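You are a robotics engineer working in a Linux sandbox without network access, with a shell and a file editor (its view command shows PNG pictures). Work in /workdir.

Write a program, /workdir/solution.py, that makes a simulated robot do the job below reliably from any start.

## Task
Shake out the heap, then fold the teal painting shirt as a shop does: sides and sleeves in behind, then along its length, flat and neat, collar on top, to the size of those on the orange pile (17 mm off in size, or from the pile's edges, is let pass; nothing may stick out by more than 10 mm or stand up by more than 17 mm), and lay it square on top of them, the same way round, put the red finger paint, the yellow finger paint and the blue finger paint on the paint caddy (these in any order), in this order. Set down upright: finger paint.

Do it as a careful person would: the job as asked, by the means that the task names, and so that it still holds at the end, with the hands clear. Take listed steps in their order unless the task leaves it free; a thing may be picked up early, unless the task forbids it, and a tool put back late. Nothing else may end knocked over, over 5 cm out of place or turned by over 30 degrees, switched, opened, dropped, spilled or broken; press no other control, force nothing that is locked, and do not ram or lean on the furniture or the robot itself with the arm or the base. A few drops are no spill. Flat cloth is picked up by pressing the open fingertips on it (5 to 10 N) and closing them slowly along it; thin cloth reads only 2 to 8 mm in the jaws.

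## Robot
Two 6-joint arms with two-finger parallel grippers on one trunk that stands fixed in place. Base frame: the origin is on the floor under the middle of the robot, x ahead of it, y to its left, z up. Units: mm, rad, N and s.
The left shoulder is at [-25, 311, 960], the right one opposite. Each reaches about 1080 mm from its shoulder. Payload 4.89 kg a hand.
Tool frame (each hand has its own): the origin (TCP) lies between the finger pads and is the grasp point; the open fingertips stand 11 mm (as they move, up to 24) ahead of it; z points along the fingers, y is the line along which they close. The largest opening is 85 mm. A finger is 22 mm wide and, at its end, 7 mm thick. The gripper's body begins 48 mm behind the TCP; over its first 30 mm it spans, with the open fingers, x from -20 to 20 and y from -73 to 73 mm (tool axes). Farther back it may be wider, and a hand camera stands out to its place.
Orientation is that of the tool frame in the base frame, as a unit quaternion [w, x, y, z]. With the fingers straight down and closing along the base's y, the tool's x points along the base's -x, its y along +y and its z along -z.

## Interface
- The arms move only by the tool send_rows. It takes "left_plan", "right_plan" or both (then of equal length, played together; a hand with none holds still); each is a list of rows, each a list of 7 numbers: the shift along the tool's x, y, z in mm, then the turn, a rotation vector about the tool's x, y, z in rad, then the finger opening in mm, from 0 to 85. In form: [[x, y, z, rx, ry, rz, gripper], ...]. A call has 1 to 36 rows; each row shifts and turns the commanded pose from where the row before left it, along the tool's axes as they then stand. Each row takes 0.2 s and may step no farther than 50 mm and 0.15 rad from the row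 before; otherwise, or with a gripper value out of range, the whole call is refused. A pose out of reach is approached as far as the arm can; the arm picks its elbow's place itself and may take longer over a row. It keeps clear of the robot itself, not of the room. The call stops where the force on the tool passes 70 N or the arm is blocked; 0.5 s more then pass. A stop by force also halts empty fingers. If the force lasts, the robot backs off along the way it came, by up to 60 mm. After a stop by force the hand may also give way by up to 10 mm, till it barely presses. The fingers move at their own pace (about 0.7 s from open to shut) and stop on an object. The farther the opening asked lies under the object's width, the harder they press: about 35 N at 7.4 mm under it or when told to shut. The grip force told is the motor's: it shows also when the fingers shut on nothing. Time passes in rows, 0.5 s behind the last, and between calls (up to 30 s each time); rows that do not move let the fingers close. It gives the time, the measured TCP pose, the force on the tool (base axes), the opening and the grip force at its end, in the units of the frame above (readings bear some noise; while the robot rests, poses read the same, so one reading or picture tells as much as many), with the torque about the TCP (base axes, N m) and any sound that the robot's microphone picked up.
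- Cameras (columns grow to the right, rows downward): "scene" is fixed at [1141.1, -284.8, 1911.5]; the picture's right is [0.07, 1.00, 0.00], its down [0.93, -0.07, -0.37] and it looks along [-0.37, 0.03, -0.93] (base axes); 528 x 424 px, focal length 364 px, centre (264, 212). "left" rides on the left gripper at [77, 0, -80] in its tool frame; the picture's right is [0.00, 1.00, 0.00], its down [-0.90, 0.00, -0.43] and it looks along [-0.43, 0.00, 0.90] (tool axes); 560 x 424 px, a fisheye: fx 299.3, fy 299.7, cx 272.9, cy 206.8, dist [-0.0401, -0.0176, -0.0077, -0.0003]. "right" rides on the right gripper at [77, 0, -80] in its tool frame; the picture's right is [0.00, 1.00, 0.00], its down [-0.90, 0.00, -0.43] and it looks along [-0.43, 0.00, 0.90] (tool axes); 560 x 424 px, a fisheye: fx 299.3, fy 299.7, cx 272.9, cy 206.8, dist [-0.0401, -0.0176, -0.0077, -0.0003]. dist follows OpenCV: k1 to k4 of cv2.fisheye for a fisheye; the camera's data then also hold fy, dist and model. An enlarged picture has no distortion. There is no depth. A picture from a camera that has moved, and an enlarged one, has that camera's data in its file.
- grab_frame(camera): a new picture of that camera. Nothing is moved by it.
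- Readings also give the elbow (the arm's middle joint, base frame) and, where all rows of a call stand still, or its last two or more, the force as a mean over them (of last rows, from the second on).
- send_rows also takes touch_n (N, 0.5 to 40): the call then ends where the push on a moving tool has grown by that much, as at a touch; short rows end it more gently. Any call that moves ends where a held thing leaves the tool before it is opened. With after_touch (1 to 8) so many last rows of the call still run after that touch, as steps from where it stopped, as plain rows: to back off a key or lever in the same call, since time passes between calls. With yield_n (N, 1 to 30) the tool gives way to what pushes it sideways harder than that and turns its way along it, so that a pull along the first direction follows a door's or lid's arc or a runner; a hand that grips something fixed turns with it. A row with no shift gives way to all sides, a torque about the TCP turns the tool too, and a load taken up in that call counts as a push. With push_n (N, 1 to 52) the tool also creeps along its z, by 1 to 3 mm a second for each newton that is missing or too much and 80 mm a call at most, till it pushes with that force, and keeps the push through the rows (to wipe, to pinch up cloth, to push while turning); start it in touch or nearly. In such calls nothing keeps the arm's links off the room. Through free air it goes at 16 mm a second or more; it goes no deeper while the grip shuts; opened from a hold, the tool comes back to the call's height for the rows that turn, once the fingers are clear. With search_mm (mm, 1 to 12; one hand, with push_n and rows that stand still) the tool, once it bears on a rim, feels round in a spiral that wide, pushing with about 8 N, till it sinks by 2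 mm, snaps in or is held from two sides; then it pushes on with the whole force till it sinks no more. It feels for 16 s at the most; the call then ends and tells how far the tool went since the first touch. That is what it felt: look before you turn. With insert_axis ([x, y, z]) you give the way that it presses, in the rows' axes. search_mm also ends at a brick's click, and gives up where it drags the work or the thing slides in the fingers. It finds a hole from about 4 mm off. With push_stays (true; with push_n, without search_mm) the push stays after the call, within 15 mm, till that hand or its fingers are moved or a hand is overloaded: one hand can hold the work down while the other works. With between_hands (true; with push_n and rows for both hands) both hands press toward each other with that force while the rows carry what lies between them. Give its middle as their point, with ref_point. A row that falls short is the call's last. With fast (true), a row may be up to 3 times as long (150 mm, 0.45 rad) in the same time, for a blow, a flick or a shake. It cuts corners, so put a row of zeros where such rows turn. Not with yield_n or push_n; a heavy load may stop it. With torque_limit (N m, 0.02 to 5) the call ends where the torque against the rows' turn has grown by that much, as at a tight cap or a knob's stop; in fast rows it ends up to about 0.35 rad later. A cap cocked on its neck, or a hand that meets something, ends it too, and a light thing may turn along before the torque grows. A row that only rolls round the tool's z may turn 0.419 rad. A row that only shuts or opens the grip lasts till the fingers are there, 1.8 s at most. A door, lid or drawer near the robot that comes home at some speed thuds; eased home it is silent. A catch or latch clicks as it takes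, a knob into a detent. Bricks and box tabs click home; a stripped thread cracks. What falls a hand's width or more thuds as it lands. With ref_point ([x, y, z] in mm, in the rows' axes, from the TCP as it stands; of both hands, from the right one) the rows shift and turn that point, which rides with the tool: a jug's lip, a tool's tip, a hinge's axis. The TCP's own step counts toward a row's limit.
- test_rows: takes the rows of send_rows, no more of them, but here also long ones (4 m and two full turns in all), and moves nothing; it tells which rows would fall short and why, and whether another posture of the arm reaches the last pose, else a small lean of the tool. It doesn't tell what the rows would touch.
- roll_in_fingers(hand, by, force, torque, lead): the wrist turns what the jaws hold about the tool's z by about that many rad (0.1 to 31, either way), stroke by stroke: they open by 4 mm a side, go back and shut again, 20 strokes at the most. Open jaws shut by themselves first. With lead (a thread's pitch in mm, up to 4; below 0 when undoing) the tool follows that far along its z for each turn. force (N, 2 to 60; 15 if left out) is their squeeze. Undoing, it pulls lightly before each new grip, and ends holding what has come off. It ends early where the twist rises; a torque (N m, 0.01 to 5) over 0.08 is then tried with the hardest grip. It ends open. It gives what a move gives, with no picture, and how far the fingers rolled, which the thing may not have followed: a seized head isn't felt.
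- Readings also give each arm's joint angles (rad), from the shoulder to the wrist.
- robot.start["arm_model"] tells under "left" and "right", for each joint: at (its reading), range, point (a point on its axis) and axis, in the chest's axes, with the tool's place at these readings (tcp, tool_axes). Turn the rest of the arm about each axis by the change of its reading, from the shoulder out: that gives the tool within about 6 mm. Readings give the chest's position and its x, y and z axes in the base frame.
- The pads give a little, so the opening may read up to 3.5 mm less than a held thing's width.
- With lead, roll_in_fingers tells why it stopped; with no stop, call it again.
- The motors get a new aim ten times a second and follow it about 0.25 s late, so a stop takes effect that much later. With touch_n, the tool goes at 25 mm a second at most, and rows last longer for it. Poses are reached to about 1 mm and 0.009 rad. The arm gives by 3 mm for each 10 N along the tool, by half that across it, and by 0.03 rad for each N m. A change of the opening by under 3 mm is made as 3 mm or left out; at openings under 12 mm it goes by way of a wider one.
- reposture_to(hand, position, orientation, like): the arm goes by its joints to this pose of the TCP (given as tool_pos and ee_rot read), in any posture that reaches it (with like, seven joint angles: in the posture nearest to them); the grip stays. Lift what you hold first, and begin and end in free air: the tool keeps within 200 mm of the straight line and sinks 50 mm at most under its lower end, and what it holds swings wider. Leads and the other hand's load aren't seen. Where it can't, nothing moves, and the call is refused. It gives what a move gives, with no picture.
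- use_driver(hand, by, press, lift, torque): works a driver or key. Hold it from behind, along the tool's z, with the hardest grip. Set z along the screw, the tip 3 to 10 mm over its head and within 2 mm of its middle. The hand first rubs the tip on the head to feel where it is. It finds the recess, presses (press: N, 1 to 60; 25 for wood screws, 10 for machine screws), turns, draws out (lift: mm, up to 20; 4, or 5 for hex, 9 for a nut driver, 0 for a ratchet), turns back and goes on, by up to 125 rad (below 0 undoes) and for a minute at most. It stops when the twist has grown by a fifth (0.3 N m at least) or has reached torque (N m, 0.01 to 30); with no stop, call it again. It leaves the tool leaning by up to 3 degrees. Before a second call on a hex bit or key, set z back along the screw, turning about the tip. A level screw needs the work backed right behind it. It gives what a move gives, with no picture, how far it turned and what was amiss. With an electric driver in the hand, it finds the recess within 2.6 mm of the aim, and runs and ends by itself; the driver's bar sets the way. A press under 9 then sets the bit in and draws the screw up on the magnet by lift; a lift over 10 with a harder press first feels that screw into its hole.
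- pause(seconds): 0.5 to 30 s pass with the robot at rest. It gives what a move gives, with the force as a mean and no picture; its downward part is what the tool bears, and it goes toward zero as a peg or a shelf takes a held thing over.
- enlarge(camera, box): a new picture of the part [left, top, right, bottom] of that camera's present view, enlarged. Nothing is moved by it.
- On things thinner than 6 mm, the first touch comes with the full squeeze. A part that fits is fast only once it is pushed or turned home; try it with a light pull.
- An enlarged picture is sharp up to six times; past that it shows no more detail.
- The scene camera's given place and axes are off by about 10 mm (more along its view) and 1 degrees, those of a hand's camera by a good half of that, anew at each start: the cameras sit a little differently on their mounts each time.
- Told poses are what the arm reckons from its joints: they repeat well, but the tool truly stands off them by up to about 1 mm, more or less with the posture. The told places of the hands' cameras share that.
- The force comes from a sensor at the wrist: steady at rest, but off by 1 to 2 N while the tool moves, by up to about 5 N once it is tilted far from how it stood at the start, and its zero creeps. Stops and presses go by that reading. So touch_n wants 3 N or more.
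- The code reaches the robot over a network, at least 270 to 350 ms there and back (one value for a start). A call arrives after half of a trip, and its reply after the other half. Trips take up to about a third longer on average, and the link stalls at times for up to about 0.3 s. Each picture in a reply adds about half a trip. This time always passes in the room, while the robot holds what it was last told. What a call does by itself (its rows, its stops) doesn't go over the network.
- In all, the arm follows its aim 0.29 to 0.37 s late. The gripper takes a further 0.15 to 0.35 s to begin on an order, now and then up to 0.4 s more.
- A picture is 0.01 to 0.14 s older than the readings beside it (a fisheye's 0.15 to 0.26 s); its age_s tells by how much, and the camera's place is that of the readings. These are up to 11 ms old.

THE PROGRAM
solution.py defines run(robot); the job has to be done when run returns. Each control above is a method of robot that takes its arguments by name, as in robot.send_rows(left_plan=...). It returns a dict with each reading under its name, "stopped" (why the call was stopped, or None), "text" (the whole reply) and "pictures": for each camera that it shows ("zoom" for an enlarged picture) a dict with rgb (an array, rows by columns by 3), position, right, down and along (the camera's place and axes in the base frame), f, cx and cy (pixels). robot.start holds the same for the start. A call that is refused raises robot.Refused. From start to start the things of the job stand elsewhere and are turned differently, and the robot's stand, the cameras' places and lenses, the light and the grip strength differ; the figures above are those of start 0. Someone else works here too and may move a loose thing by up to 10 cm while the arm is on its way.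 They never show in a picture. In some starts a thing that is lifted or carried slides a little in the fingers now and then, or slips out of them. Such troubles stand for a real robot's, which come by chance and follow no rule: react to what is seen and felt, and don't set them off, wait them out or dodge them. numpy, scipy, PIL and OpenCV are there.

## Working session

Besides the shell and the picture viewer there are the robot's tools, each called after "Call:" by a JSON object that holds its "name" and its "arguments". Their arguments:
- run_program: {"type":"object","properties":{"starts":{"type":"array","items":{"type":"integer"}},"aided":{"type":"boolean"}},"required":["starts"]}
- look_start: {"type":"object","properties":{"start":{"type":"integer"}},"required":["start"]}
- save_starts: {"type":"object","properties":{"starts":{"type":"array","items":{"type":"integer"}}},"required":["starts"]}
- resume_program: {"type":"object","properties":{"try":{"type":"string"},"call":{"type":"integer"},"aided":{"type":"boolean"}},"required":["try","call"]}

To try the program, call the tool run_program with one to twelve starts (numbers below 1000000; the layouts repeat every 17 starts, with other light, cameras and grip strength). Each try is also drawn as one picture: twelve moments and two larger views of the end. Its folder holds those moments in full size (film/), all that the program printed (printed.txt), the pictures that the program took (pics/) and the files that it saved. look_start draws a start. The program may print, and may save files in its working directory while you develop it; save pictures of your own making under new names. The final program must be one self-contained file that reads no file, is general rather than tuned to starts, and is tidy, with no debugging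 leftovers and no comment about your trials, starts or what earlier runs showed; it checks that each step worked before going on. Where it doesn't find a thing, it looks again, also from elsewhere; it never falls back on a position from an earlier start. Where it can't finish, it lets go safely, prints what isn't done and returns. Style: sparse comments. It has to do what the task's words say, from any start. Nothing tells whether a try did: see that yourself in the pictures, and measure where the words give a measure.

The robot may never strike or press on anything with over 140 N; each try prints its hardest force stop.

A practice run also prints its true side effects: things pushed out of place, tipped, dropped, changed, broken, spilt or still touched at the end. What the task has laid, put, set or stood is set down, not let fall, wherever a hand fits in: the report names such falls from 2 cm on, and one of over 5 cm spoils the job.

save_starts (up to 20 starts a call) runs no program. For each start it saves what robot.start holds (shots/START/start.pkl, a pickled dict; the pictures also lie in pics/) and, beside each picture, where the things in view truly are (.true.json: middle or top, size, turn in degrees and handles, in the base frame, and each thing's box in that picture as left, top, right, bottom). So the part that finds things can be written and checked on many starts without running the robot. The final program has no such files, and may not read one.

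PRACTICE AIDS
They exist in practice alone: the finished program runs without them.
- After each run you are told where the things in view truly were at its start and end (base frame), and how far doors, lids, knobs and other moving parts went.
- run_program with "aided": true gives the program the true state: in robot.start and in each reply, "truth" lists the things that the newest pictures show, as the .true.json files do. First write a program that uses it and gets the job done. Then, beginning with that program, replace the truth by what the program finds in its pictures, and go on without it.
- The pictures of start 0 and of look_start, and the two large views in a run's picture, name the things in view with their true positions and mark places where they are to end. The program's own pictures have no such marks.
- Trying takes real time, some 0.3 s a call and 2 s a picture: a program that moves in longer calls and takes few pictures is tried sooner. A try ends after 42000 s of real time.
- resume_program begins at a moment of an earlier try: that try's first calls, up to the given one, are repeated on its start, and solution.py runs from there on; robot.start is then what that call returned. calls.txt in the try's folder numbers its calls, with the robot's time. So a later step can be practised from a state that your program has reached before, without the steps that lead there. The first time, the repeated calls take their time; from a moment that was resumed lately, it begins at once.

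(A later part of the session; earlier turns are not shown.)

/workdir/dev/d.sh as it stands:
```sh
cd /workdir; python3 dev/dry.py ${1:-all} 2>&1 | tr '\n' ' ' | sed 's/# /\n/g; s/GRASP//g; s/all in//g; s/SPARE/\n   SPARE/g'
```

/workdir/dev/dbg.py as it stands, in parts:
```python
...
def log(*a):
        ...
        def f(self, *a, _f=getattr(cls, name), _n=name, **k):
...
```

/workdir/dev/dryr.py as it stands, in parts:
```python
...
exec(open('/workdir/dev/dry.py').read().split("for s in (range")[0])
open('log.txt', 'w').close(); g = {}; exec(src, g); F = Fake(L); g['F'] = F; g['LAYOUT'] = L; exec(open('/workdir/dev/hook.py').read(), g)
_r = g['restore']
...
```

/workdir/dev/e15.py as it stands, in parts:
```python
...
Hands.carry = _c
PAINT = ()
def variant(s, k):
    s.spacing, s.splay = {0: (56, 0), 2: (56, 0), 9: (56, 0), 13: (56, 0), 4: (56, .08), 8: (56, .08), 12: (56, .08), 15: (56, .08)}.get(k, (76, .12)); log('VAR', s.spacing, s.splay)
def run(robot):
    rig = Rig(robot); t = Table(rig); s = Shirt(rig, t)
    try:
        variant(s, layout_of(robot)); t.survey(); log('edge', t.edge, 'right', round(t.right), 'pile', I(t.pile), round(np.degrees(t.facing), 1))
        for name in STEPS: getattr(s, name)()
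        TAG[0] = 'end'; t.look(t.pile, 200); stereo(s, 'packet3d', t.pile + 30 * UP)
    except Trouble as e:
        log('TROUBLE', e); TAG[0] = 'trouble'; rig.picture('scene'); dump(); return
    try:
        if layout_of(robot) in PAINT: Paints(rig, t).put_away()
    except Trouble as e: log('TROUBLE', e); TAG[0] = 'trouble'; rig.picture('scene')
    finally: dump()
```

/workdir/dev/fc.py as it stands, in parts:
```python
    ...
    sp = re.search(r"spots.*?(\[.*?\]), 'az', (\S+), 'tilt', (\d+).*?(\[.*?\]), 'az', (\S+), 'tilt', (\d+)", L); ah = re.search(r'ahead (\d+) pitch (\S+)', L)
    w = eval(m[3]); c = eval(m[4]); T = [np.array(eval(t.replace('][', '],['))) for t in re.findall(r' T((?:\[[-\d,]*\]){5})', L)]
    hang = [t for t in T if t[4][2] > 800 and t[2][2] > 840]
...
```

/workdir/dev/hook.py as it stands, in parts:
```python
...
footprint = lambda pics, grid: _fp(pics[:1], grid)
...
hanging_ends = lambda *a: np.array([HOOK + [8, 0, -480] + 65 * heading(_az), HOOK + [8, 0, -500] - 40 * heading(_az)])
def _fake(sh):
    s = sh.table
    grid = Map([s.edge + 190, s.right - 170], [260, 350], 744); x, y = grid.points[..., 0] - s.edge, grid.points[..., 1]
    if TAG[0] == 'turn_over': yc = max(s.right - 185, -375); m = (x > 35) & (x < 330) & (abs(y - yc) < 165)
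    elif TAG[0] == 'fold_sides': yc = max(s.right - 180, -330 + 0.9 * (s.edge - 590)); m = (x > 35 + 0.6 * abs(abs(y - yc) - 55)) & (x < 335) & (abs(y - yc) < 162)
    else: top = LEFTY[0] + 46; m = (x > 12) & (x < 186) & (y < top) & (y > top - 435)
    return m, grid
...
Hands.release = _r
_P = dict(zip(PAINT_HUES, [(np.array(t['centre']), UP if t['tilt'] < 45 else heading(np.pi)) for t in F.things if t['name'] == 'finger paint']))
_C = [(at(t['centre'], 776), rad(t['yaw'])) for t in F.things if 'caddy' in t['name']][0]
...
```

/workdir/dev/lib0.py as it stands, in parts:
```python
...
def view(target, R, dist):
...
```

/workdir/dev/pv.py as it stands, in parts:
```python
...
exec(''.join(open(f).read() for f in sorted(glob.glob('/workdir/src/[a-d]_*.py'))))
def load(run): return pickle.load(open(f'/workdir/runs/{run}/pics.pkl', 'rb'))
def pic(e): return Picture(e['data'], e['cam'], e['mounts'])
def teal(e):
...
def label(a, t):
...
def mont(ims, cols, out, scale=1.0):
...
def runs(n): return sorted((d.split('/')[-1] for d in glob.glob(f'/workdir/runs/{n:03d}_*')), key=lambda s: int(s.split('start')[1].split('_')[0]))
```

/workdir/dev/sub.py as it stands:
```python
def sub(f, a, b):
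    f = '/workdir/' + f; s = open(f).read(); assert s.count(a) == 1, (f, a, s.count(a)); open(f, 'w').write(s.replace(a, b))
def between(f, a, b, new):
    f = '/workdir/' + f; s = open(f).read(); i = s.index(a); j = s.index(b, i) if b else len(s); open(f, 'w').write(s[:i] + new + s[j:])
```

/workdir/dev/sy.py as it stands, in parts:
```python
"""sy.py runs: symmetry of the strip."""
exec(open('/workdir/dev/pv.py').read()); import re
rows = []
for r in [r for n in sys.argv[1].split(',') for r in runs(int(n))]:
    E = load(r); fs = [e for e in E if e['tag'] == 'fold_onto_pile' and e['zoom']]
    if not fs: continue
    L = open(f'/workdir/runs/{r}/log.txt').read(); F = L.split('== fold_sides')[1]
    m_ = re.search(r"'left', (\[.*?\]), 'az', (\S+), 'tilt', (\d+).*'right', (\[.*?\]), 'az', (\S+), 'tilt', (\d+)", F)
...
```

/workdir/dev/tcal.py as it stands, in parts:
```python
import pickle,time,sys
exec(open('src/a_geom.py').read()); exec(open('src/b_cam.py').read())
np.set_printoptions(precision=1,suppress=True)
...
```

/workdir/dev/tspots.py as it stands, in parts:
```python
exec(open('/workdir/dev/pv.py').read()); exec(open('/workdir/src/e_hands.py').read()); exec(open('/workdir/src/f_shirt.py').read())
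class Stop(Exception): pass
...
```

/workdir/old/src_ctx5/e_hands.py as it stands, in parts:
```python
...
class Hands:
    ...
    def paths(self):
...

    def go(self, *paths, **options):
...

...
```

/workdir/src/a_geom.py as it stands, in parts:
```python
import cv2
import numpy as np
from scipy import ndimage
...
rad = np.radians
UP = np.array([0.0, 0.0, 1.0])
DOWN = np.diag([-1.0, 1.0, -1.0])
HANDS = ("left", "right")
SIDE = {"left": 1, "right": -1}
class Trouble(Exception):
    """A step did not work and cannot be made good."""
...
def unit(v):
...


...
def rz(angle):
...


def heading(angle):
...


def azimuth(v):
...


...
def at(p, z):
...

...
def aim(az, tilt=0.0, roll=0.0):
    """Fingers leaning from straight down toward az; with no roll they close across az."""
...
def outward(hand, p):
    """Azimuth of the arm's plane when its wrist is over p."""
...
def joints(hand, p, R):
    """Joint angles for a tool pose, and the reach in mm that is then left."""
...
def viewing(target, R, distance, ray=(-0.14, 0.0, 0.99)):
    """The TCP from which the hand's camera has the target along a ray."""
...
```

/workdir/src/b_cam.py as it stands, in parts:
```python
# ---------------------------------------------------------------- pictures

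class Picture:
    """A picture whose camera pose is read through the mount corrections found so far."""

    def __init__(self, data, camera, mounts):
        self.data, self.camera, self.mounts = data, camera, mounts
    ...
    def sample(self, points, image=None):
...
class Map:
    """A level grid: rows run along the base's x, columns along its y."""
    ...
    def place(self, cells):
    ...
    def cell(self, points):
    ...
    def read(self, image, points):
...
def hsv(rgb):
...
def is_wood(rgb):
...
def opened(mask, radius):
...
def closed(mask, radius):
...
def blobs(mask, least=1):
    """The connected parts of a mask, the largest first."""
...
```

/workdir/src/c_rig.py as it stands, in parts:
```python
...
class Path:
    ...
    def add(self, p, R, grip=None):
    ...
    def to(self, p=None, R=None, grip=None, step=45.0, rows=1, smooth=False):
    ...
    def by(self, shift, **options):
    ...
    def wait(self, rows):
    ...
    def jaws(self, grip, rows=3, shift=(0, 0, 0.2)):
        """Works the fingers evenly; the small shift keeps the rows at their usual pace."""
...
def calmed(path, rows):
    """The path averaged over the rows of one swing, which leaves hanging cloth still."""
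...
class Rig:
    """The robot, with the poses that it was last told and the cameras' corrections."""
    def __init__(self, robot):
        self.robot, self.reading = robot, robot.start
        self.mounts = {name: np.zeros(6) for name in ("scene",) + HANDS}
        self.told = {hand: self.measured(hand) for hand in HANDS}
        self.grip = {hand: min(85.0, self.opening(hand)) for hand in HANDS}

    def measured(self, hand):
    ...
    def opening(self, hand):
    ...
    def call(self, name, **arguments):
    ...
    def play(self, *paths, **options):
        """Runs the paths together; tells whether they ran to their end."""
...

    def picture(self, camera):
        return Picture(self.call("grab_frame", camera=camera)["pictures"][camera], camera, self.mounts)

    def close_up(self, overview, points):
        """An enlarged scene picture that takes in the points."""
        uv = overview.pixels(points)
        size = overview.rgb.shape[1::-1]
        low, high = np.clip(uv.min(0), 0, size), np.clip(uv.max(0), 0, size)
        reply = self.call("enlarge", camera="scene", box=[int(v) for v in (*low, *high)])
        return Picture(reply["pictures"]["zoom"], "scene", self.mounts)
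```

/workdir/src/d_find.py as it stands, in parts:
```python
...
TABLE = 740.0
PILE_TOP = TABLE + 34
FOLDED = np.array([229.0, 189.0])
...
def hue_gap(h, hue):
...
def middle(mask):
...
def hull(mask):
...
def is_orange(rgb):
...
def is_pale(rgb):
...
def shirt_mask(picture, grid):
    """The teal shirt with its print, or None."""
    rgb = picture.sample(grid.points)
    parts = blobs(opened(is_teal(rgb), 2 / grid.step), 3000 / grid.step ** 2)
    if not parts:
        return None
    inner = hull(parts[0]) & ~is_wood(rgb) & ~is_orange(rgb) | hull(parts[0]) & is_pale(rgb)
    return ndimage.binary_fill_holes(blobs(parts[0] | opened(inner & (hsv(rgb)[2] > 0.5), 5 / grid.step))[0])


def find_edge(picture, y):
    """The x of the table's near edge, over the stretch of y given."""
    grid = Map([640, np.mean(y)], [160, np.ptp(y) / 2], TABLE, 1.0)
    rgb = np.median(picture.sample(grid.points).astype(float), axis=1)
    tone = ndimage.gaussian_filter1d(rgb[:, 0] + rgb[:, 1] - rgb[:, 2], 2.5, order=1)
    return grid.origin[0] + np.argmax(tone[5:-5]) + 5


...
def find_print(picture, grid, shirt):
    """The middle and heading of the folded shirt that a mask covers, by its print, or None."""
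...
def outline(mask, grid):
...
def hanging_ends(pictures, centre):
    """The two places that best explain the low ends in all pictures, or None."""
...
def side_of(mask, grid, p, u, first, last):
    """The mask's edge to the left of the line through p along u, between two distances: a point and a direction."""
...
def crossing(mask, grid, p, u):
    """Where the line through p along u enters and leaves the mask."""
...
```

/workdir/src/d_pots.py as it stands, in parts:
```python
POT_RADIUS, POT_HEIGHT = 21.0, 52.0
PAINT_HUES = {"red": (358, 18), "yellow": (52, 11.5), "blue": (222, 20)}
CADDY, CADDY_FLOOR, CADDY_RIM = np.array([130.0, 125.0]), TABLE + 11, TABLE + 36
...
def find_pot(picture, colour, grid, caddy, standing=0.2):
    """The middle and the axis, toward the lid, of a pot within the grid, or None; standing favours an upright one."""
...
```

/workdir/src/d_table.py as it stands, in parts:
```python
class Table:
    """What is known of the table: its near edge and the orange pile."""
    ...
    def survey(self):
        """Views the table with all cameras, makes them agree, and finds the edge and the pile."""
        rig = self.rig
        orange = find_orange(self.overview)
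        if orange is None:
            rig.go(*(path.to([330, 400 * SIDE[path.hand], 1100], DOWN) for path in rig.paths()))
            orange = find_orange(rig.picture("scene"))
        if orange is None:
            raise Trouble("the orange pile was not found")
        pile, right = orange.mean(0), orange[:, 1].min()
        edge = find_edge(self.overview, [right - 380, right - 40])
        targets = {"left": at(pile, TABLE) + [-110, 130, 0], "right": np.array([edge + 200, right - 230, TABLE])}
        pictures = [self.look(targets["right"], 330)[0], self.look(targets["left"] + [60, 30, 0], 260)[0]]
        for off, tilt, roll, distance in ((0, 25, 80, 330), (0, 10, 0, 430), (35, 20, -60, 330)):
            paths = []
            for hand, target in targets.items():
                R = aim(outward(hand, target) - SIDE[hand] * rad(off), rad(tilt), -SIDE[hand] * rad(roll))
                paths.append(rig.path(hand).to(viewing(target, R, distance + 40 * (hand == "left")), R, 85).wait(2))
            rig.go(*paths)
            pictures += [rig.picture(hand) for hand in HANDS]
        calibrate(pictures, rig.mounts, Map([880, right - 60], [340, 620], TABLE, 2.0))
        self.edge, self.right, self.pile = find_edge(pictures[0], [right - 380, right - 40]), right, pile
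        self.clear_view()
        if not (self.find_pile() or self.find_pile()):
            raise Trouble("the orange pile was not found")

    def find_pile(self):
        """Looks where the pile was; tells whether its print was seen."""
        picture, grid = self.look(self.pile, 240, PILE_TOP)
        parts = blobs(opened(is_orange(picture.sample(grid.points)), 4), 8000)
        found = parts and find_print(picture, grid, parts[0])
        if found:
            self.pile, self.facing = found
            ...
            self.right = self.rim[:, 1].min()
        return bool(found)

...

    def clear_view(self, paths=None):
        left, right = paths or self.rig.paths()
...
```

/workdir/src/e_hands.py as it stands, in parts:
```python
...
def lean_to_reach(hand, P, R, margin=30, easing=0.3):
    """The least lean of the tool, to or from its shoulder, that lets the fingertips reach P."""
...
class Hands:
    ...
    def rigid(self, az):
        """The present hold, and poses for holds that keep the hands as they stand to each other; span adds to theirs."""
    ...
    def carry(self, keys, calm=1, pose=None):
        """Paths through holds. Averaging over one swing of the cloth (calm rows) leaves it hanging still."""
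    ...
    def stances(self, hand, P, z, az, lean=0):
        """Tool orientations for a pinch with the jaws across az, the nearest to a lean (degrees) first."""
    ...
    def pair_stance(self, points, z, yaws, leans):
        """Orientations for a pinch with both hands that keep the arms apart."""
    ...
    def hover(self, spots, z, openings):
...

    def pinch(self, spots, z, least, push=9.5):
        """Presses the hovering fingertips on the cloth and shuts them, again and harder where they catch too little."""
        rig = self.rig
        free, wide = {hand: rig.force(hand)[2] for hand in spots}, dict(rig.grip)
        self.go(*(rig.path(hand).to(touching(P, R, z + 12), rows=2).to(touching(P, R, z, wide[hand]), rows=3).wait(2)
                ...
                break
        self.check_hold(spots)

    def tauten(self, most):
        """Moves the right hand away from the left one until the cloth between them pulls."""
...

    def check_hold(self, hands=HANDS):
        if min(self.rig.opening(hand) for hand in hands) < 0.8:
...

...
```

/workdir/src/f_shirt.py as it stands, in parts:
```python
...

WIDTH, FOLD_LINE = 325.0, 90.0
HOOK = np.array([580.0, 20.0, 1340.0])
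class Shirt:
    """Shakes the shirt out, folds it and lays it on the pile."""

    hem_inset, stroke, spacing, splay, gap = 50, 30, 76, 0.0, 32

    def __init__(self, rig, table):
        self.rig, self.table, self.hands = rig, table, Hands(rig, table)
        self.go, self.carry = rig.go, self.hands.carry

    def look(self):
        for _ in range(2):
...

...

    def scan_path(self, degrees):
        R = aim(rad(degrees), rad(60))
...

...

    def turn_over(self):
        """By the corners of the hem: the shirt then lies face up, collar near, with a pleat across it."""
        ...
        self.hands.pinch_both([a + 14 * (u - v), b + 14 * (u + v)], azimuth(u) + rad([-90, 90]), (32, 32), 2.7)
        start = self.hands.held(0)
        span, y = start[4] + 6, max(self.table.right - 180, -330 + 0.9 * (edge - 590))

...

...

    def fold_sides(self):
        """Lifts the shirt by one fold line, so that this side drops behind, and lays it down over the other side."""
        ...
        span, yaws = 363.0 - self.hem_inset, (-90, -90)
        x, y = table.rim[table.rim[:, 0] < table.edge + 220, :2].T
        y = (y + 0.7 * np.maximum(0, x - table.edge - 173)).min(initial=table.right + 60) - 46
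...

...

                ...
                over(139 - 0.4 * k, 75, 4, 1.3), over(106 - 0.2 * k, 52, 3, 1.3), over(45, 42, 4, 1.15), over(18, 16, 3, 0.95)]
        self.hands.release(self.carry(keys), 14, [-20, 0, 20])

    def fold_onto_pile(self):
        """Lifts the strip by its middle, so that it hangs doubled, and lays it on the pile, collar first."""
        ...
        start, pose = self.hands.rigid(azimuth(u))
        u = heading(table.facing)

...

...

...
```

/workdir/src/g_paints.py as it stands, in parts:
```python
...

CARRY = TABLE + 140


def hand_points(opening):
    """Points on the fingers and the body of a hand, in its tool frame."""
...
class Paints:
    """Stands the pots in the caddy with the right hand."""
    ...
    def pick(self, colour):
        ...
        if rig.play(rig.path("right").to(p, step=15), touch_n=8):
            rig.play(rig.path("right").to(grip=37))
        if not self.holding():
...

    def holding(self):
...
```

```bash
cd /workdir && python3 - <<'E'
exec(open('/workdir/dev/sub.py').read())
sub('src/c_rig.py', '''        self.told = {hand: self.measured(hand) for hand in HANDS}
''', '''        self.gains = {}
        self.told = {hand: self.measured(hand) for hand in HANDS}
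''')
sub('src/c_rig.py', '''    def picture(self, camera):
        return Picture(self.call("grab_frame", camera=camera)["pictures"][camera], camera, self.mounts)
''', '''    def balanced(self, data, camera):
        """A camera's colours are balanced on its first view of the table's wood."""
        if camera not in self.gains:
            rgb = Picture(data, camera, self.mounts).sample(Map([860, 0], [180, 640], TABLE, 8.0).points)
            self.gains[camera] = WOOD / np.median(rgb[is_wood(rgb)], axis=0)
        return Picture(dict(data, rgb=np.clip(data["rgb"] * self.gains[camera], 0, 255).astype(np.uint8)), camera, self.mounts)

    def picture(self, camera):
        return self.balanced(self.call("grab_frame", camera=camera)["pictures"][camera], camera)
''')
sub('src/c_rig.py', 'return Picture(reply["pictures"]["zoom"], "scene", self.mounts)', 'return self.balanced(reply["pictures"]["zoom"], "scene")')
sub('src/b_cam.py', '''# ---------------------------------------------------------------- pictures

''', '''# ---------------------------------------------------------------- pictures

WOOD = np.array([163.0, 136.0, 97.0])


''')
sub('dev/pv.py', "def load(run): return pickle.load(open(f'/workdir/runs/{run}/pics.pkl', 'rb'))", """def load(run, raw=False):
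    E = pickle.load(open(f'/workdir/runs/{run}/pics.pkl', 'rb')); r = Rig.__new__(Rig); r.gains = {}
    for e in [] if raw else E: r.mounts = e['mounts']; e['data'] = r.balanced(e['data'], e['cam']).data
    return E""")
E
cat > dev/tall.py <<'E'
import sys; exec(open('/workdir/dev/pv.py').read())
from multiprocessing import Pool
def one(r):
    out = {}
    for raw in (True, False):
        try: E = load(r, raw)
        except Exception: return
        P = [t for x in E for t in (x['truth'] or []) if 'folded' in t['name'] and t['centre'][2] > 765]
        es = [e for e in E if e['tag'] == 'survey']
        if not P or len(es) < 9: return
        P = P[0]; res = []
        for e in ([e for e in es if e['zoom']][2], [e for e in es if e['cam'] == 'left'][1]):
            p = pic(e); g = Map(P['centre'], 240, PILE_TOP); parts = blobs(opened(is_orange(p.sample(g.points)), 4), 8000); f = parts and find_print(p, g, parts[0])
            res += [*(f[0] - P['centre'])[:2], np.degrees(f[1]) - P['yaw'] - 90, parts[0].sum() / 1000] if f else [np.nan] * 4
        es = [e for e in E if e['tag'] == 'find_free_cuff'][:4]
        if es:
            c = np.array(teal(es[1])['own_corners']); H = hanging_ends([pic(e) for e in es], es[1]['told']['left'][0] - 480 * UP); res += [np.linalg.norm(H - c[3], axis=1).min()]
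        else: res += [np.nan]
        out[raw] = res
    return r, out
R = [x for x in Pool(8).map(one, [r for n in (26, 29, 30, 31, 32, 33) for r in runs(n)]) if x]
np.set_printoptions(precision=1, suppress=True, linewidth=200)
for raw in (True, False):
    A = np.array([o[raw] for r, o in R]); print(raw, len(A), 'nan', np.isnan(A).sum(0)); print(np.nanpercentile(A, [0, 5, 50, 95, 100], axis=0))
E
nproc; time python3 dev/tall.py
```

```text
2
True 72 nan [1 1 1 1 0 0 0 0 1]
[[-0.5 -1.9 -1.4 25.8  0.  -1.8 -1.2 21.2  9.9]
 [-0.4  0.  -1.1 26.5  0.1 -0.8 -1.  22.3 12.8]
 [ 0.8  1.2 -0.5 28.   1.4  0.4 -0.5 24.4 17. ]
 [ 2.2  2.3  0.1 29.7  2.7  1.4  0.2 25.6 23.6]
 [ 2.4  2.6  0.4 30.3  3.5  1.8  0.4 26.6 25.8]]
False 72 nan [0 0 0 0 0 0 0 0 1]
[[-0.5 -2.  -1.3 26.2  0.  -1.9 -1.2 23.7  9.9]
 [-0.4  0.1 -1.1 26.7  0.1 -0.9 -1.  24.1 13. ]
 [ 0.8  1.2 -0.5 28.2  1.4  0.3 -0.4 24.9 17.2]
 [ 2.2  2.3  0.1 29.6  2.7  1.4  0.1 26.5 24.4]
 [ 2.4  2.7  0.4 29.8  3.5  1.8  0.4 27.  30.6]]
real	0m21.647s
user	0m36.217s
sys	0m2.826s
```

```bash
cd /workdir && cat > dev/tp2.py <<'E'
import sys; exec(open('/workdir/dev/pv.py').read())
from multiprocessing import Pool
local = paint
def plain(picture, colour):
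    h, s, v = hsv(cv2.GaussianBlur(picture.rgb, (0, 0), 0.8)); hue, width = PAINT_HUES[colour]
    return (np.clip((width - hue_gap(h, hue)) / 3 + 0.5, 0, 1) * np.clip((s - 0.2) / 0.15, 0, 1) * (v > 0.1)).astype(np.float32)
def one(r):
    global paint
    out = {}
    for mode in ('raw', 'bal', 'plain'):
        try: E = load(r, mode == 'raw')
        except Exception: return
        paint = plain if mode == 'plain' else local; res = []
        for e in [e for e in E if e['tag'] == 'psurvey' and e['zoom']][::3] + [e for e in E if e['tag'] == 'pick' and e['cam'] == 'right'][:3]:
            T = e['truth'] or []; pots = [t for t in T if t['name'] == 'finger paint']; cad = [t for x in E for t in x['truth'] or [] if 'caddy' in t['name']][-1]; C = at(cad['centre'], 776), rad(cad['yaw'])
            for c in PAINT_HUES:
                f = find_pot(pic(e), c, Map(np.add(cad['centre'], [-100, 0, 0]), 280, 785, 3.0), C)
                res.append([e['zoom'], list(PAINT_HUES).index(c), min([np.linalg.norm(f[0] - t['centre']) for t in pots] + [99]) if f else 200])
        out[mode] = res
    return r, out
rs = [d.split('/')[-2] for d in sorted(glob.glob('/workdir/runs/0[23]*/log.txt')) if 'pots {' in open(d).read()]
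R = [x for x in Pool(2).map(one, rs) if x]; print(len(R))
for mode in ('raw', 'bal', 'plain'):
    A = np.concatenate([o[mode] for r, o in R if o[mode]])
    for z in (1, 0): print(mode, 'zoom' if z else 'hand', [(np.percentile(x, [50, 90]).round(1).tolist(), int((x > 8).sum()), len(x)) for c in range(3) for x in [A[(A[:, 0] == z) & (A[:, 1] == c), 2]]])
E
time python3 dev/tp2.py
```

```text
22
raw zoom [([2.6, 5.1], 0, 39), ([2.9, 5.2], 0, 39), ([3.3, 5.4], 0, 39)]
raw hand [([1.8, 15.2], 7, 55), ([1.8, 67.0], 7, 55), ([5.1, 200.0], 18, 55)]
bal zoom [([3.1, 4.6], 0, 39), ([3.0, 5.1], 0, 39), ([3.3, 5.2], 0, 39)]
bal hand [([1.8, 7.2], 5, 55), ([1.6, 99.0], 8, 55), ([5.5, 200.0], 21, 55)]
plain zoom [([3.0, 4.7], 0, 39), ([2.9, 5.4], 0, 39), ([3.3, 5.2], 0, 39)]
plain hand [([1.9, 6.6], 5, 55), ([1.6, 99.0], 8, 55), ([5.5, 200.0], 21, 55)]
real	4m27.862s
user	7m25.627s
sys	0m57.617s
```

```bash
cd /workdir && python3 - <<'E'
exec(open('/workdir/dev/sub.py').read())
between('src/d_pots.py', 'def paint(picture', '    hue, width', '''def paint(picture, colour):
    """How much each pixel looks like the paint."""
    h, s, v = hsv(cv2.GaussianBlur(picture.rgb, (0, 0), 0.8))
''')
E
cat > dev/tck.py <<'E'
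import sys, re; exec(open('/workdir/dev/pv.py').read())
S = {t: [] for t in ('turn_over', 'fold_sides', 'fold_onto_pile')}; moved = []
for r in [r for n in (26, 29, 30, 31, 32, 33) for r in runs(n)]:
    E = load(r); L = open(f'/workdir/runs/{r}/log.txt').read(); m = re.search(r'edge ([\d.]+) right (\S+)', L)
    if not m: continue
    for t in S:
        es = [e for e in E if e['tag'] == t and e['zoom']]
        if not es: continue
        g = Map([float(m[1]) + 190, float(m[2]) - 170], [260, 350], 744); p = pic(es[0]); k = shirt_mask(p, g); O = outline(k, g)
        S[t].append([k.sum() / 1000, (k & is_pale(p.sample(g.points))).sum() / 1000, *np.ptp(O, axis=0)[:2], O[:, 0].min() - float(m[1])])
np.set_printoptions(precision=1, suppress=True)
for t in S: print(t, len(S[t]), 'area pale dx dy near'); print(np.percentile(S[t], [0, 5, 50, 95, 100], axis=0))
n = 0
for f in glob.glob('/workdir/runs/0[123]*/log.txt'):
    L = open(f).read().split('== take_free')[0]; T = [np.array(eval(t.replace('][', '],['))) for t in re.findall(r' T((?:\[[-\d,]*\]){5})', L)]
    T = [t for t in T if t[:, 2].max() < 760]
    if len(T) > 1:
        n += 1
        if np.abs(T[-1][4] - T[0][4]).max() > 10: print('moved', f, T[0][4], T[-1][4])
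print(n)
E
python3 dev/tck.py
```

```text
turn_over 71 area pale dx dy near
[[ 84.3   0.  281.  425.   60. ]
 [ 90.7   0.  288.  436.   63. ]
 [ 98.5   0.3 304.  452.   89. ]
 [101.9   2.3 313.5 467.5  96. ]
 [103.5   2.9 326.  476.  102. ]]
fold_sides 71 area pale dx dy near
[[ 89.9   1.7 287.  381.   27. ]
 [ 90.7   1.9 290.  389.   28.5]
 [ 94.6   3.2 307.  421.   37. ]
 [102.5   4.6 330.  445.   44. ]
 [105.9   5.7 334.  451.   48. ]]
fold_onto_pile 62 area pale dx dy near
[[ 60.6   0.  166.  397.  -26. ]
 [ 64.3   8.2 172.  412.   -5. ]
 [ 70.5   8.8 183.  428.5   3. ]
 [ 75.4   9.2 202.8 440.    9.9]
 [ 79.4   9.4 206.  444.   13. ]]
moved /workdir/runs/021_start104/log.txt [704  80 744] [709   8 743]
moved /workdir/runs/022_start104/log.txt [704  80 744] [702  60 742]
moved /workdir/runs/011_start0/log.txt [ 812 -353  746] [ 580 -306  680]
moved /workdir/runs/014_start0/log.txt [ 812 -353  746] [ 657 -123  754]
moved /workdir/runs/028_start166/log.txt [741 117 742] [729  88 742]
moved /workdir/runs/023_start104/log.txt [704  80 744] [707  59 742]
moved /workdir/runs/027_start166/log.txt [794 123 742] [746 120 742]
moved /workdir/runs/017_start79/log.txt [909 220 742] [920 209 741]
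moved /workdir/runs/013_start0/log.txt [ 812 -353  746] [ 576 -296  705]
138
```

```bash
cd /workdir && python3 - <<'E'
import sys, re; exec(open('/workdir/dev/pv.py').read())
ims=[]
for r in [r for n in (26, 29, 30, 31, 32, 33) for r in runs(n)]:
    E = load(r); L = open(f'/workdir/runs/{r}/log.txt').read(); m = re.search(r'edge ([\d.]+) right (\S+)', L)
    es = [e for e in E if e['tag'] == 'fold_onto_pile' and e['zoom']]
    if not m or not es: continue
    g = Map([float(m[1]) + 190, float(m[2]) - 170], [260, 350], 744); p = pic(es[0]); k = shirt_mask(p, g); O = outline(k, g); rgb=p.sample(g.points)
    a=(k & is_pale(rgb)).sum()
    if a<8000 or O[:,0].min()-float(m[1])<-8: print(r,a); rgb[g.cell(O)[:,0].astype(int),g.cell(O)[:,1].astype(int)]=[255,0,0]; ims.append(label(rgb[::-1,::-1][200:].copy(),r))
mont(ims,2,'/workdir/pics/a.png',0.8)
E
```

```text
026_start162 0
029_start181 8196
031_start211 8955
```

View /workdir/pics/a.png

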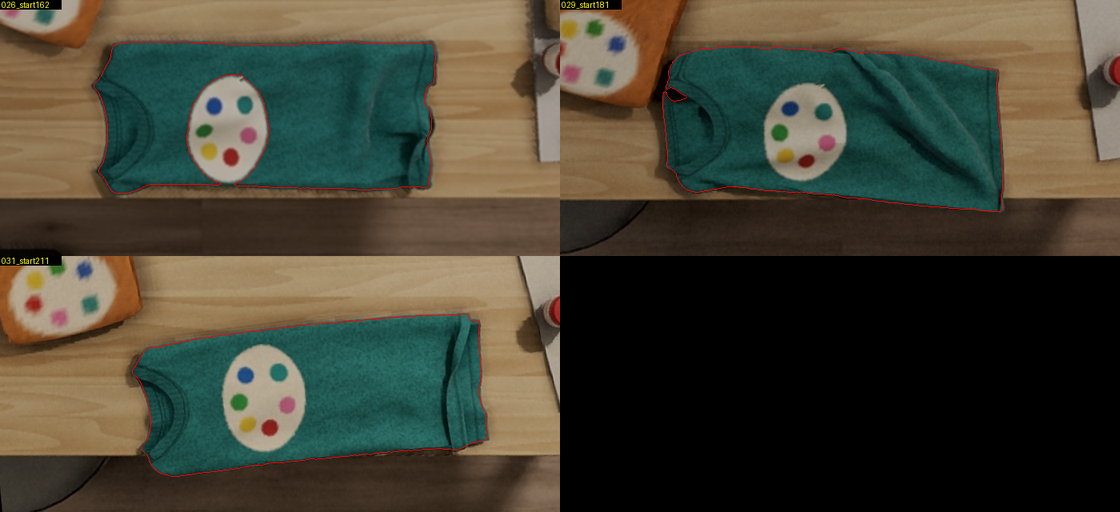

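```bash
cd /workdir && python3 - <<'E'
exec(open('/workdir/dev/sub.py').read())
between('src/d_find.py', '    inner = hull(parts[0])', '\n\n\ndef find_edge', '''    white = opened(hull(parts[0]) & is_pale(rgb) & (hsv(rgb)[2] > 0.5), 3 / grid.step)
    return ndimage.binary_fill_holes(blobs(closed(parts[0] | white, 4 / grid.step))[0])''')

sub('src/d_table.py', '''        if not (self.find_pile() or self.find_pile()):
''', '''        if not (self.find_pile() or any(self.find_pile(picture) for picture in pictures if picture.camera == "left")):
''')
sub('src/d_table.py', '''    def find_pile(self):
        """Looks where the pile was; tells whether its print was seen."""
        picture, grid = self.look(self.pile, 240, PILE_TOP)
''', '''    def find_pile(self, picture=None):
        """Looks where the pile was; tells whether its print was seen."""
        picture, grid = picture or self.look(self.pile, 240, PILE_TOP)[0], Map(self.pile, 240, PILE_TOP)
''')

sub('src/e_hands.py', '''        """Presses the hovering fingertips on the cloth and shuts them, again and harder where they catch too little."""
        rig = self.rig
''', '''        """Presses the fingertips on the cloth and shuts them, again and harder where they catch too little."""
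        rig = self.rig
        self.hover(spots, z, openings)
''')
sub('src/e_hands.py', 'def pinch(self, spots, z, least, push=9.5)', 'def pinch(self, spots, z, openings, least, push=9.5)')
sub('src/e_hands.py', '''                break
        self.check_hold(spots)
''', '''                break
        return self.holding(spots)

    def pinch_both(self, points, yaws, openings, least, z=TABLE - 2.5, leans=(0, 0)):
        return self.pinch(dict(zip(HANDS, zip(points, self.pair_stance(points, z, yaws, leans)))), z, openings, least)
''')
between('src/e_hands.py', '    def check_hold', None, '''    def holding(self, hands=HANDS):
        return min(self.rig.opening(hand) for hand in hands) >= 0.8

    def check_hold(self, hands=HANDS):
        if not self.holding(hands):
            raise Trouble("the shirt slipped from the fingers")

    def release(self, paths, opening, retreat, withdraw=0.0):
        """Opens the fingers at the end of the paths, draws them out of the cloth and clears the view."""
        for path in paths:
            path.jaws(opening, 1).wait(4)
            for shift in (retreat - withdraw * path.R[:, 2], 60 * UP):
                P = path.p + 20 * path.R[:, 2] + shift
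                R = lean_to_reach(path.hand, P, path.R)
                path.to(P - 20 * R[:, 2], R, rows=2)
        self.table.clear_view(paths)

    def let_go(self):
        """Brings what is still held down on the table, opens the fingers and takes the hands clear."""
        rig, table = self.rig, self.table
        held = [hand for hand in HANDS if rig.grip[hand] in (0, POT_GRIP) and self.holding([hand])]
        if held:
            hand, other = held[0], HANDS[held[0] == "left"]
            rig.play(rig.path(other).to(grip=50).by(70 * UP).to([430, 480 * SIDE[other], 1100], DOWN))
            p = rig.told[hand][0]
            if p[2] > CARRY + 20:
                P = np.array([table.edge + 190, table.right - 170, TABLE + 40])
                R = lean_to_reach(hand, P, aim(outward(hand, P)))
                rig.play(rig.path(hand).to(at(P, 1050), lean_to_reach(hand, at(P, 1050), R), step=25).to(at(P, CARRY), R, step=25))
            rig.play(rig.path(hand).to(at(rig.told[hand][0], TABLE + 30), step=10), touch_n=4)
        for hand in HANDS:
            if rig.told[hand][0][2] < 900:
                rig.play(rig.path(hand).to(grip=max(52, rig.grip[hand])).by(100 * UP, step=20))


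''')
sub('src/g_paints.py', 'CARRY = TABLE + 140\n\n\n', '')
sub('src/g_paints.py', 'to(grip=37)', 'to(grip=POT_GRIP)')
sub('src/d_pots.py', 'POT_RADIUS, POT_HEIGHT = 21.0, 52.0\n', 'POT_RADIUS, POT_HEIGHT, POT_GRIP, CARRY = 21.0, 52.0, 37.0, TABLE + 140\n')

f = 'src/f_shirt.py'
between(f, '    def look(self):', '    def scan_path', '''    def look(self, least):
        """The shirt on the free part of the table, which must reach at least so far along x and y."""
        for half in ([260, 350], [330, 480]):
            picture, grid = self.table.look([self.table.edge + 190, self.table.right - 170], half)
            mask = shirt_mask(picture, grid)
            if mask is not None and (np.ptp(outline(mask, grid), axis=0)[:2] > least).all():
                return mask, grid
        raise Trouble("the shirt does not lie as it should")

    def take(self, pinch):
        """Looks and pinches anew while a hand comes up empty."""
        for _ in range(3):
            if pinch():
                return
            self.hands.release(self.rig.paths(), 45, 20 * UP)
        raise Trouble("the shirt could not be picked up")

    def find_heap(self):
        grid = Map([820, 150], [280, 600], TABLE + 20, 2.0)
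        for _ in range(2):
            mask = shirt_mask(self.rig.picture("scene"), grid)
            if mask is not None:
                return at(grid.place(middle(mask)), TABLE)
            self.table.stand_back()
        raise Trouble("the teal shirt was not found")

    def pinch_cuff(self):
        """A cuff lies open at the heap's right end."""
        rig, heap = self.rig, self.find_heap()
        picture, grid = self.table.look(heap, 220, TABLE + 2)
        R = aim(rad(20), rad(10))
        self.go(rig.path("left").to(viewing(heap + [20, -50, 0], R, 300), R, 85).wait(2), self.scan_path(62))
        mask = footprint([picture, rig.picture("left")], grid)
        if mask is None:
            return False
        rim = outline(mask, grid)
        corner = rim[np.argmax(rim @ heading(rad(-72)))]
        inward = unit(grid.place(middle(mask)) - corner)
        P = corner + 19 * inward
        R = self.hands.stances("left", P, TABLE, azimuth(inward) - np.pi / 2)[0][1]
        return self.hands.pinch({"left": (P, R)}, TABLE - 1, [32], 2.0, 7)

    def hang_by_cuff(self):
        self.take(self.pinch_cuff)
        p, R = self.rig.told["left"]
        above, az = at(p + 20 * R[:, 2], 1000) - [20, 0, 0], azimuth(R[:, 1]) - np.pi / 2
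        path = self.rig.path("left").to(above, lean_to_reach("left", above, aim(az))).to([660, 180, 1260], aim(az, rad(20)), step=40)
        self.go(calmed(path.to(HOOK, aim(rad(20), rad(15)), step=30), 6).wait(4))
        self.hands.check_hold(["left"])

''')
between(f, '    def turn_over(self):', '        start = self.hands.held(0)', '''    def pinch_hem(self):
        rim = outline(*self.look([230, 340]))
        a, b = (rim[np.argmax(rim @ [-1, 0.8 * side, 0])] for side in (1, -1))
        v = unit(a - b)
        u = np.cross(v, UP)
        return self.hands.pinch_both([a + 14 * (u - v), b + 14 * (u + v)], azimuth(u) + rad([-90, 90]), (32, 32), 2.7)

    def turn_over(self):
        """By the corners of the hem: the shirt then lies face up, collar near, with a pleat across it."""
        edge = self.table.edge
        self.take(self.pinch_hem)
''')
between(f, '    def fold_sides(self):', '        x, y = table.rim', '''    def pinch_fold_line(self):
        """The right fold line, at the shoulder and near the hem."""
        mask, grid = self.look([230, 320])
        rim, centre = outline(mask, grid), grid.place(middle(mask))
        hem, v = side_of(mask, grid, centre, heading(-np.pi / 2), -110, 110)
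        u = np.cross(UP, v)
        side = crossing(mask, grid, hem - 55 * u, v)[1] + 55 * u
        left, right = (rim[np.argmax(rim @ (-u + 0.25 * sign * v))] for sign in (-1, 1))
        across, yaws = unit(unit(right - left) + v), [azimuth(u)] * 2

        def points(line):
            shoulder = crossing(mask, grid, right + (line - NECK / 2) * across, np.cross(UP, across))[0]
            return shoulder + 14 * u, side - (WIDTH / 2 - FOLD_LINE) * v - HEM_INSET * u

        # A leaning hand draws the collar toward the fold as it straightens.
        lean = np.linalg.norm(self.hands.pair_stance(points(FOLD_LINE), TABLE, yaws, (0, 0))[0][:2, 2])
        return self.hands.pinch_both(points(FOLD_LINE - 6 + 20 * lean), yaws, (32, 42), 3.0)

    def fold_sides(self):
        """Lifts the shirt by one fold line, so that this side drops behind, and lays it down over the other side."""
        table, span, yaws = self.table, 363.0 - HEM_INSET, (-90, -90)
        self.take(self.pinch_fold_line)
''')
sub(f, 'WIDTH, FOLD_LINE = 325.0, 90.0', 'WIDTH, NECK, FOLD_LINE, HEM_INSET = 325.0, 110.0, 90.0, 50.0')
sub(f, 'self.carry(keys), 14,', 'self.carry(keys), 22,')
between(f, '    def fold_onto_pile(self):', '        u = heading(table.facing)', '''    def pinch_middle(self):
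        table = self.table
        mask, grid = self.look([130, 360])
        table.find_pile()
        centre = grid.place(middle(mask))
        sides = [side_of(mask, grid, centre, heading(sign * np.pi / 2), -150, 150) for sign in (1, -1)]
        self.along = u = unit(sides[0][1] - sides[1][1])
        v = np.cross(u, UP)
        a, b = crossing(mask, grid, centre + (((outline(mask, grid) - centre) @ u).max() - 225) * u, v)
        if np.linalg.norm(a - b) > FOLDED[1] + 45:
            raise Trouble("the sides did not stay folded in")
        # The right hand reaches a far pile better if it pinches leaning the way it will have to stretch.
        leans = (25, -35) if joints("right", table.pile + [50, -60, 230], aim(table.facing, 1.1))[1] < 0 else (20, -20)
        return self.hands.pinch_both([(a + b) / 2 + side * 39 * v for side in (-1, 1)], [azimuth(v)] * 2, (54, 54), 4.8, TABLE, leans)

    def fold_onto_pile(self):
        """Lifts the strip by its middle, so that it hangs doubled, and lays it on the pile, collar first."""
        table = self.table
        self.take(self.pinch_middle)
        start, pose = self.hands.rigid(azimuth(self.along))
''')
sub(f, 'hem_inset, stroke, spacing, splay, gap = 50, 30, 76, 0.0, 32', 'stroke, splay = 30, 0.055')
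sub(f, '''        self.go, self.carry = rig.go, self.hands.carry
''', '''        self.go, self.carry, self.along = rig.go, self.hands.carry, None
''')
s = open('/workdir/' + f).read().rstrip('\n') + '''

    def check_on_pile(self):
        """Measures the folded shirt against the pile."""
        table = self.table
        picture, grid = table.look(table.pile, 220, PILE_TOP + 24)
        mask = shirt_mask(picture, grid)
        if mask is None:
            raise Trouble("the shirt is not on the pile")
        rim = ((outline(opened(mask, 4), grid) - table.pile) @ rz(table.facing))[:, :2]
        size, off = np.ptp(rim, axis=0), np.abs(np.abs([rim.min(0), rim.max(0)]) - FOLDED / 2).max()
        print(f"The folded shirt measures {size[0]:.0f} x {size[1]:.0f} mm and lies within {off:.0f} mm of the pile's edges.")
        if off > 50:
            raise Trouble("the shirt does not lie square on the pile")
        if max(off, *np.abs(size - FOLDED)) > 17:
            print("That is not as neat as was asked.")


'''
open('/workdir/' + f, 'w').write(s)

sub('src/d_table.py', '''            rig.go(*(path.to([330, 400 * SIDE[path.hand], 1100], DOWN) for path in rig.paths()))
''', '''            self.stand_back()
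''')
sub('src/d_table.py', '''    def clear_view(self''', '''    def stand_back(self):
        self.rig.go(*(path.to([330, 400 * SIDE[path.hand], 1100], DOWN) for path in self.rig.paths()))

    def clear_view(self''')
open('/workdir/src/z_run.py', 'w').write('''# ---------------------------------------------------------------- the job

def run(robot):
    rig = Rig(robot)
    table = Table(rig)
    shirt = Shirt(rig, table)
    jobs = [("shake out the heap", [table.survey, shirt.hang_by_cuff, shirt.take_free_cuff, shirt.shake_and_spread]),
            ("fold the sides in", [shirt.turn_over, shirt.fold_sides]),
            ("fold the shirt onto the pile", [shirt.fold_onto_pile, shirt.check_on_pile]),
            ("put the paints on the caddy", [Paints(rig, table).put_away])]
    try:
        while jobs:
            for step in jobs[0][1]:
                step()
            jobs.pop(0)
        print("All steps are done.")
    except (Trouble, robot.Refused) as trouble:
        print(f"Stopped: {trouble}. Not done: {'; '.join(name for name, _ in jobs)}.")
        with suppress(robot.Refused):
            shirt.hands.let_go()
''')
sub('src/a_geom.py', 'import cv2\n', 'from contextlib import suppress\n\nimport cv2\n')
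between('dev/e15.py', 'PAINT = ', 'def run', '''PAINT = ()
def variant(s, k): pass
''')
sub('dev/e15.py', "        TAG[0] = 'end'; t.look", "        s.check_on_pile(); TAG[0] = 'end'; t.look")
sub('dev/hook.py', 'def _fake(sh):', 'Shirt.check_on_pile = lambda s: None\ndef _fake(sh, least):')
sub('dev/hook.py', '(x < 186)', '(x < 179)')
E
cat dev/mk.sh; dev/mk.sh dev/e15.py; dev/d.sh | tr -d '\n' | sed 's/\([0-9]\+ t 1\)/\n\1/g; s/  */ /g'
```

```text
#!/bin/bash
cd /workdir; cat src/[a-y]_*.py dev/dbg.py "$@" > solution.py; python3 -c "compile(open('solution.py').read(),'s','exec')"

0 t 169 tilts [25, 30] ahead 104 pitch 0.5 
1 t 171 tilts [25, 30] ahead 60 pitch 1.1 
2 t 170 tilts [25, 30] ahead 96 pitch 1.1 
3 t 169 SPARE gap fold_sides -12 3 / 21 [705, -343, 808] [925, -382, 809] tilts [35, 20] ahead 104 pitch 1.1 
4 t 171 tilts [25, 30] ahead 84 pitch 1.1 
5 t 169 tilts [40, 20] ahead 104 pitch 0.5 
6 t 169 tilts [35, 20] ahead 104 pitch 0.5 
7 t 170 tilts [25, 30] ahead 52 pitch 1.1 
8 t 171 tilts [25, 30] ahead 104 pitch 0.5 
9 t 170 tilts [25, 30] ahead 104 pitch 0.7 
10 t 168 tilts [25, 30] ahead 104 pitch 0.7 
11 t 169 tilts [30, 25] ahead 104 pitch 0.5 
12 t 169 tilts [30, 25] ahead 104 pitch 0.3 
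13 t 171 tilts [30, 25] ahead 64 pitch 1.1 
14 t 170 tilts [25, 30] ahead 104 pitch 0.5 
15 t 168 tilts [25, 30] ahead 104 pitch 1.1 
16 t 170 tilts [30, 25] ahead 48 pitch 1.1 
```

```bash
cd /workdir && sed -i 's/^PAINT = ()/PAINT = range(17)/' dev/e15.py && dev/mk.sh dev/e15.py && dev/d.sh 5,16 | tr -d '\n' | sed 's/  */ /g'
```

```text
5 t 255 tilts [40, 20] ahead 104 pitch 0.5 blue [30. 0.] yellow [ 30. 180.] red [40. 0.] 16 t 244 tilts [30, 25] ahead 48 pitch 1.1 blue [ 20. 180.] yellow [10. 0.] red [ 10. 180.] 
```

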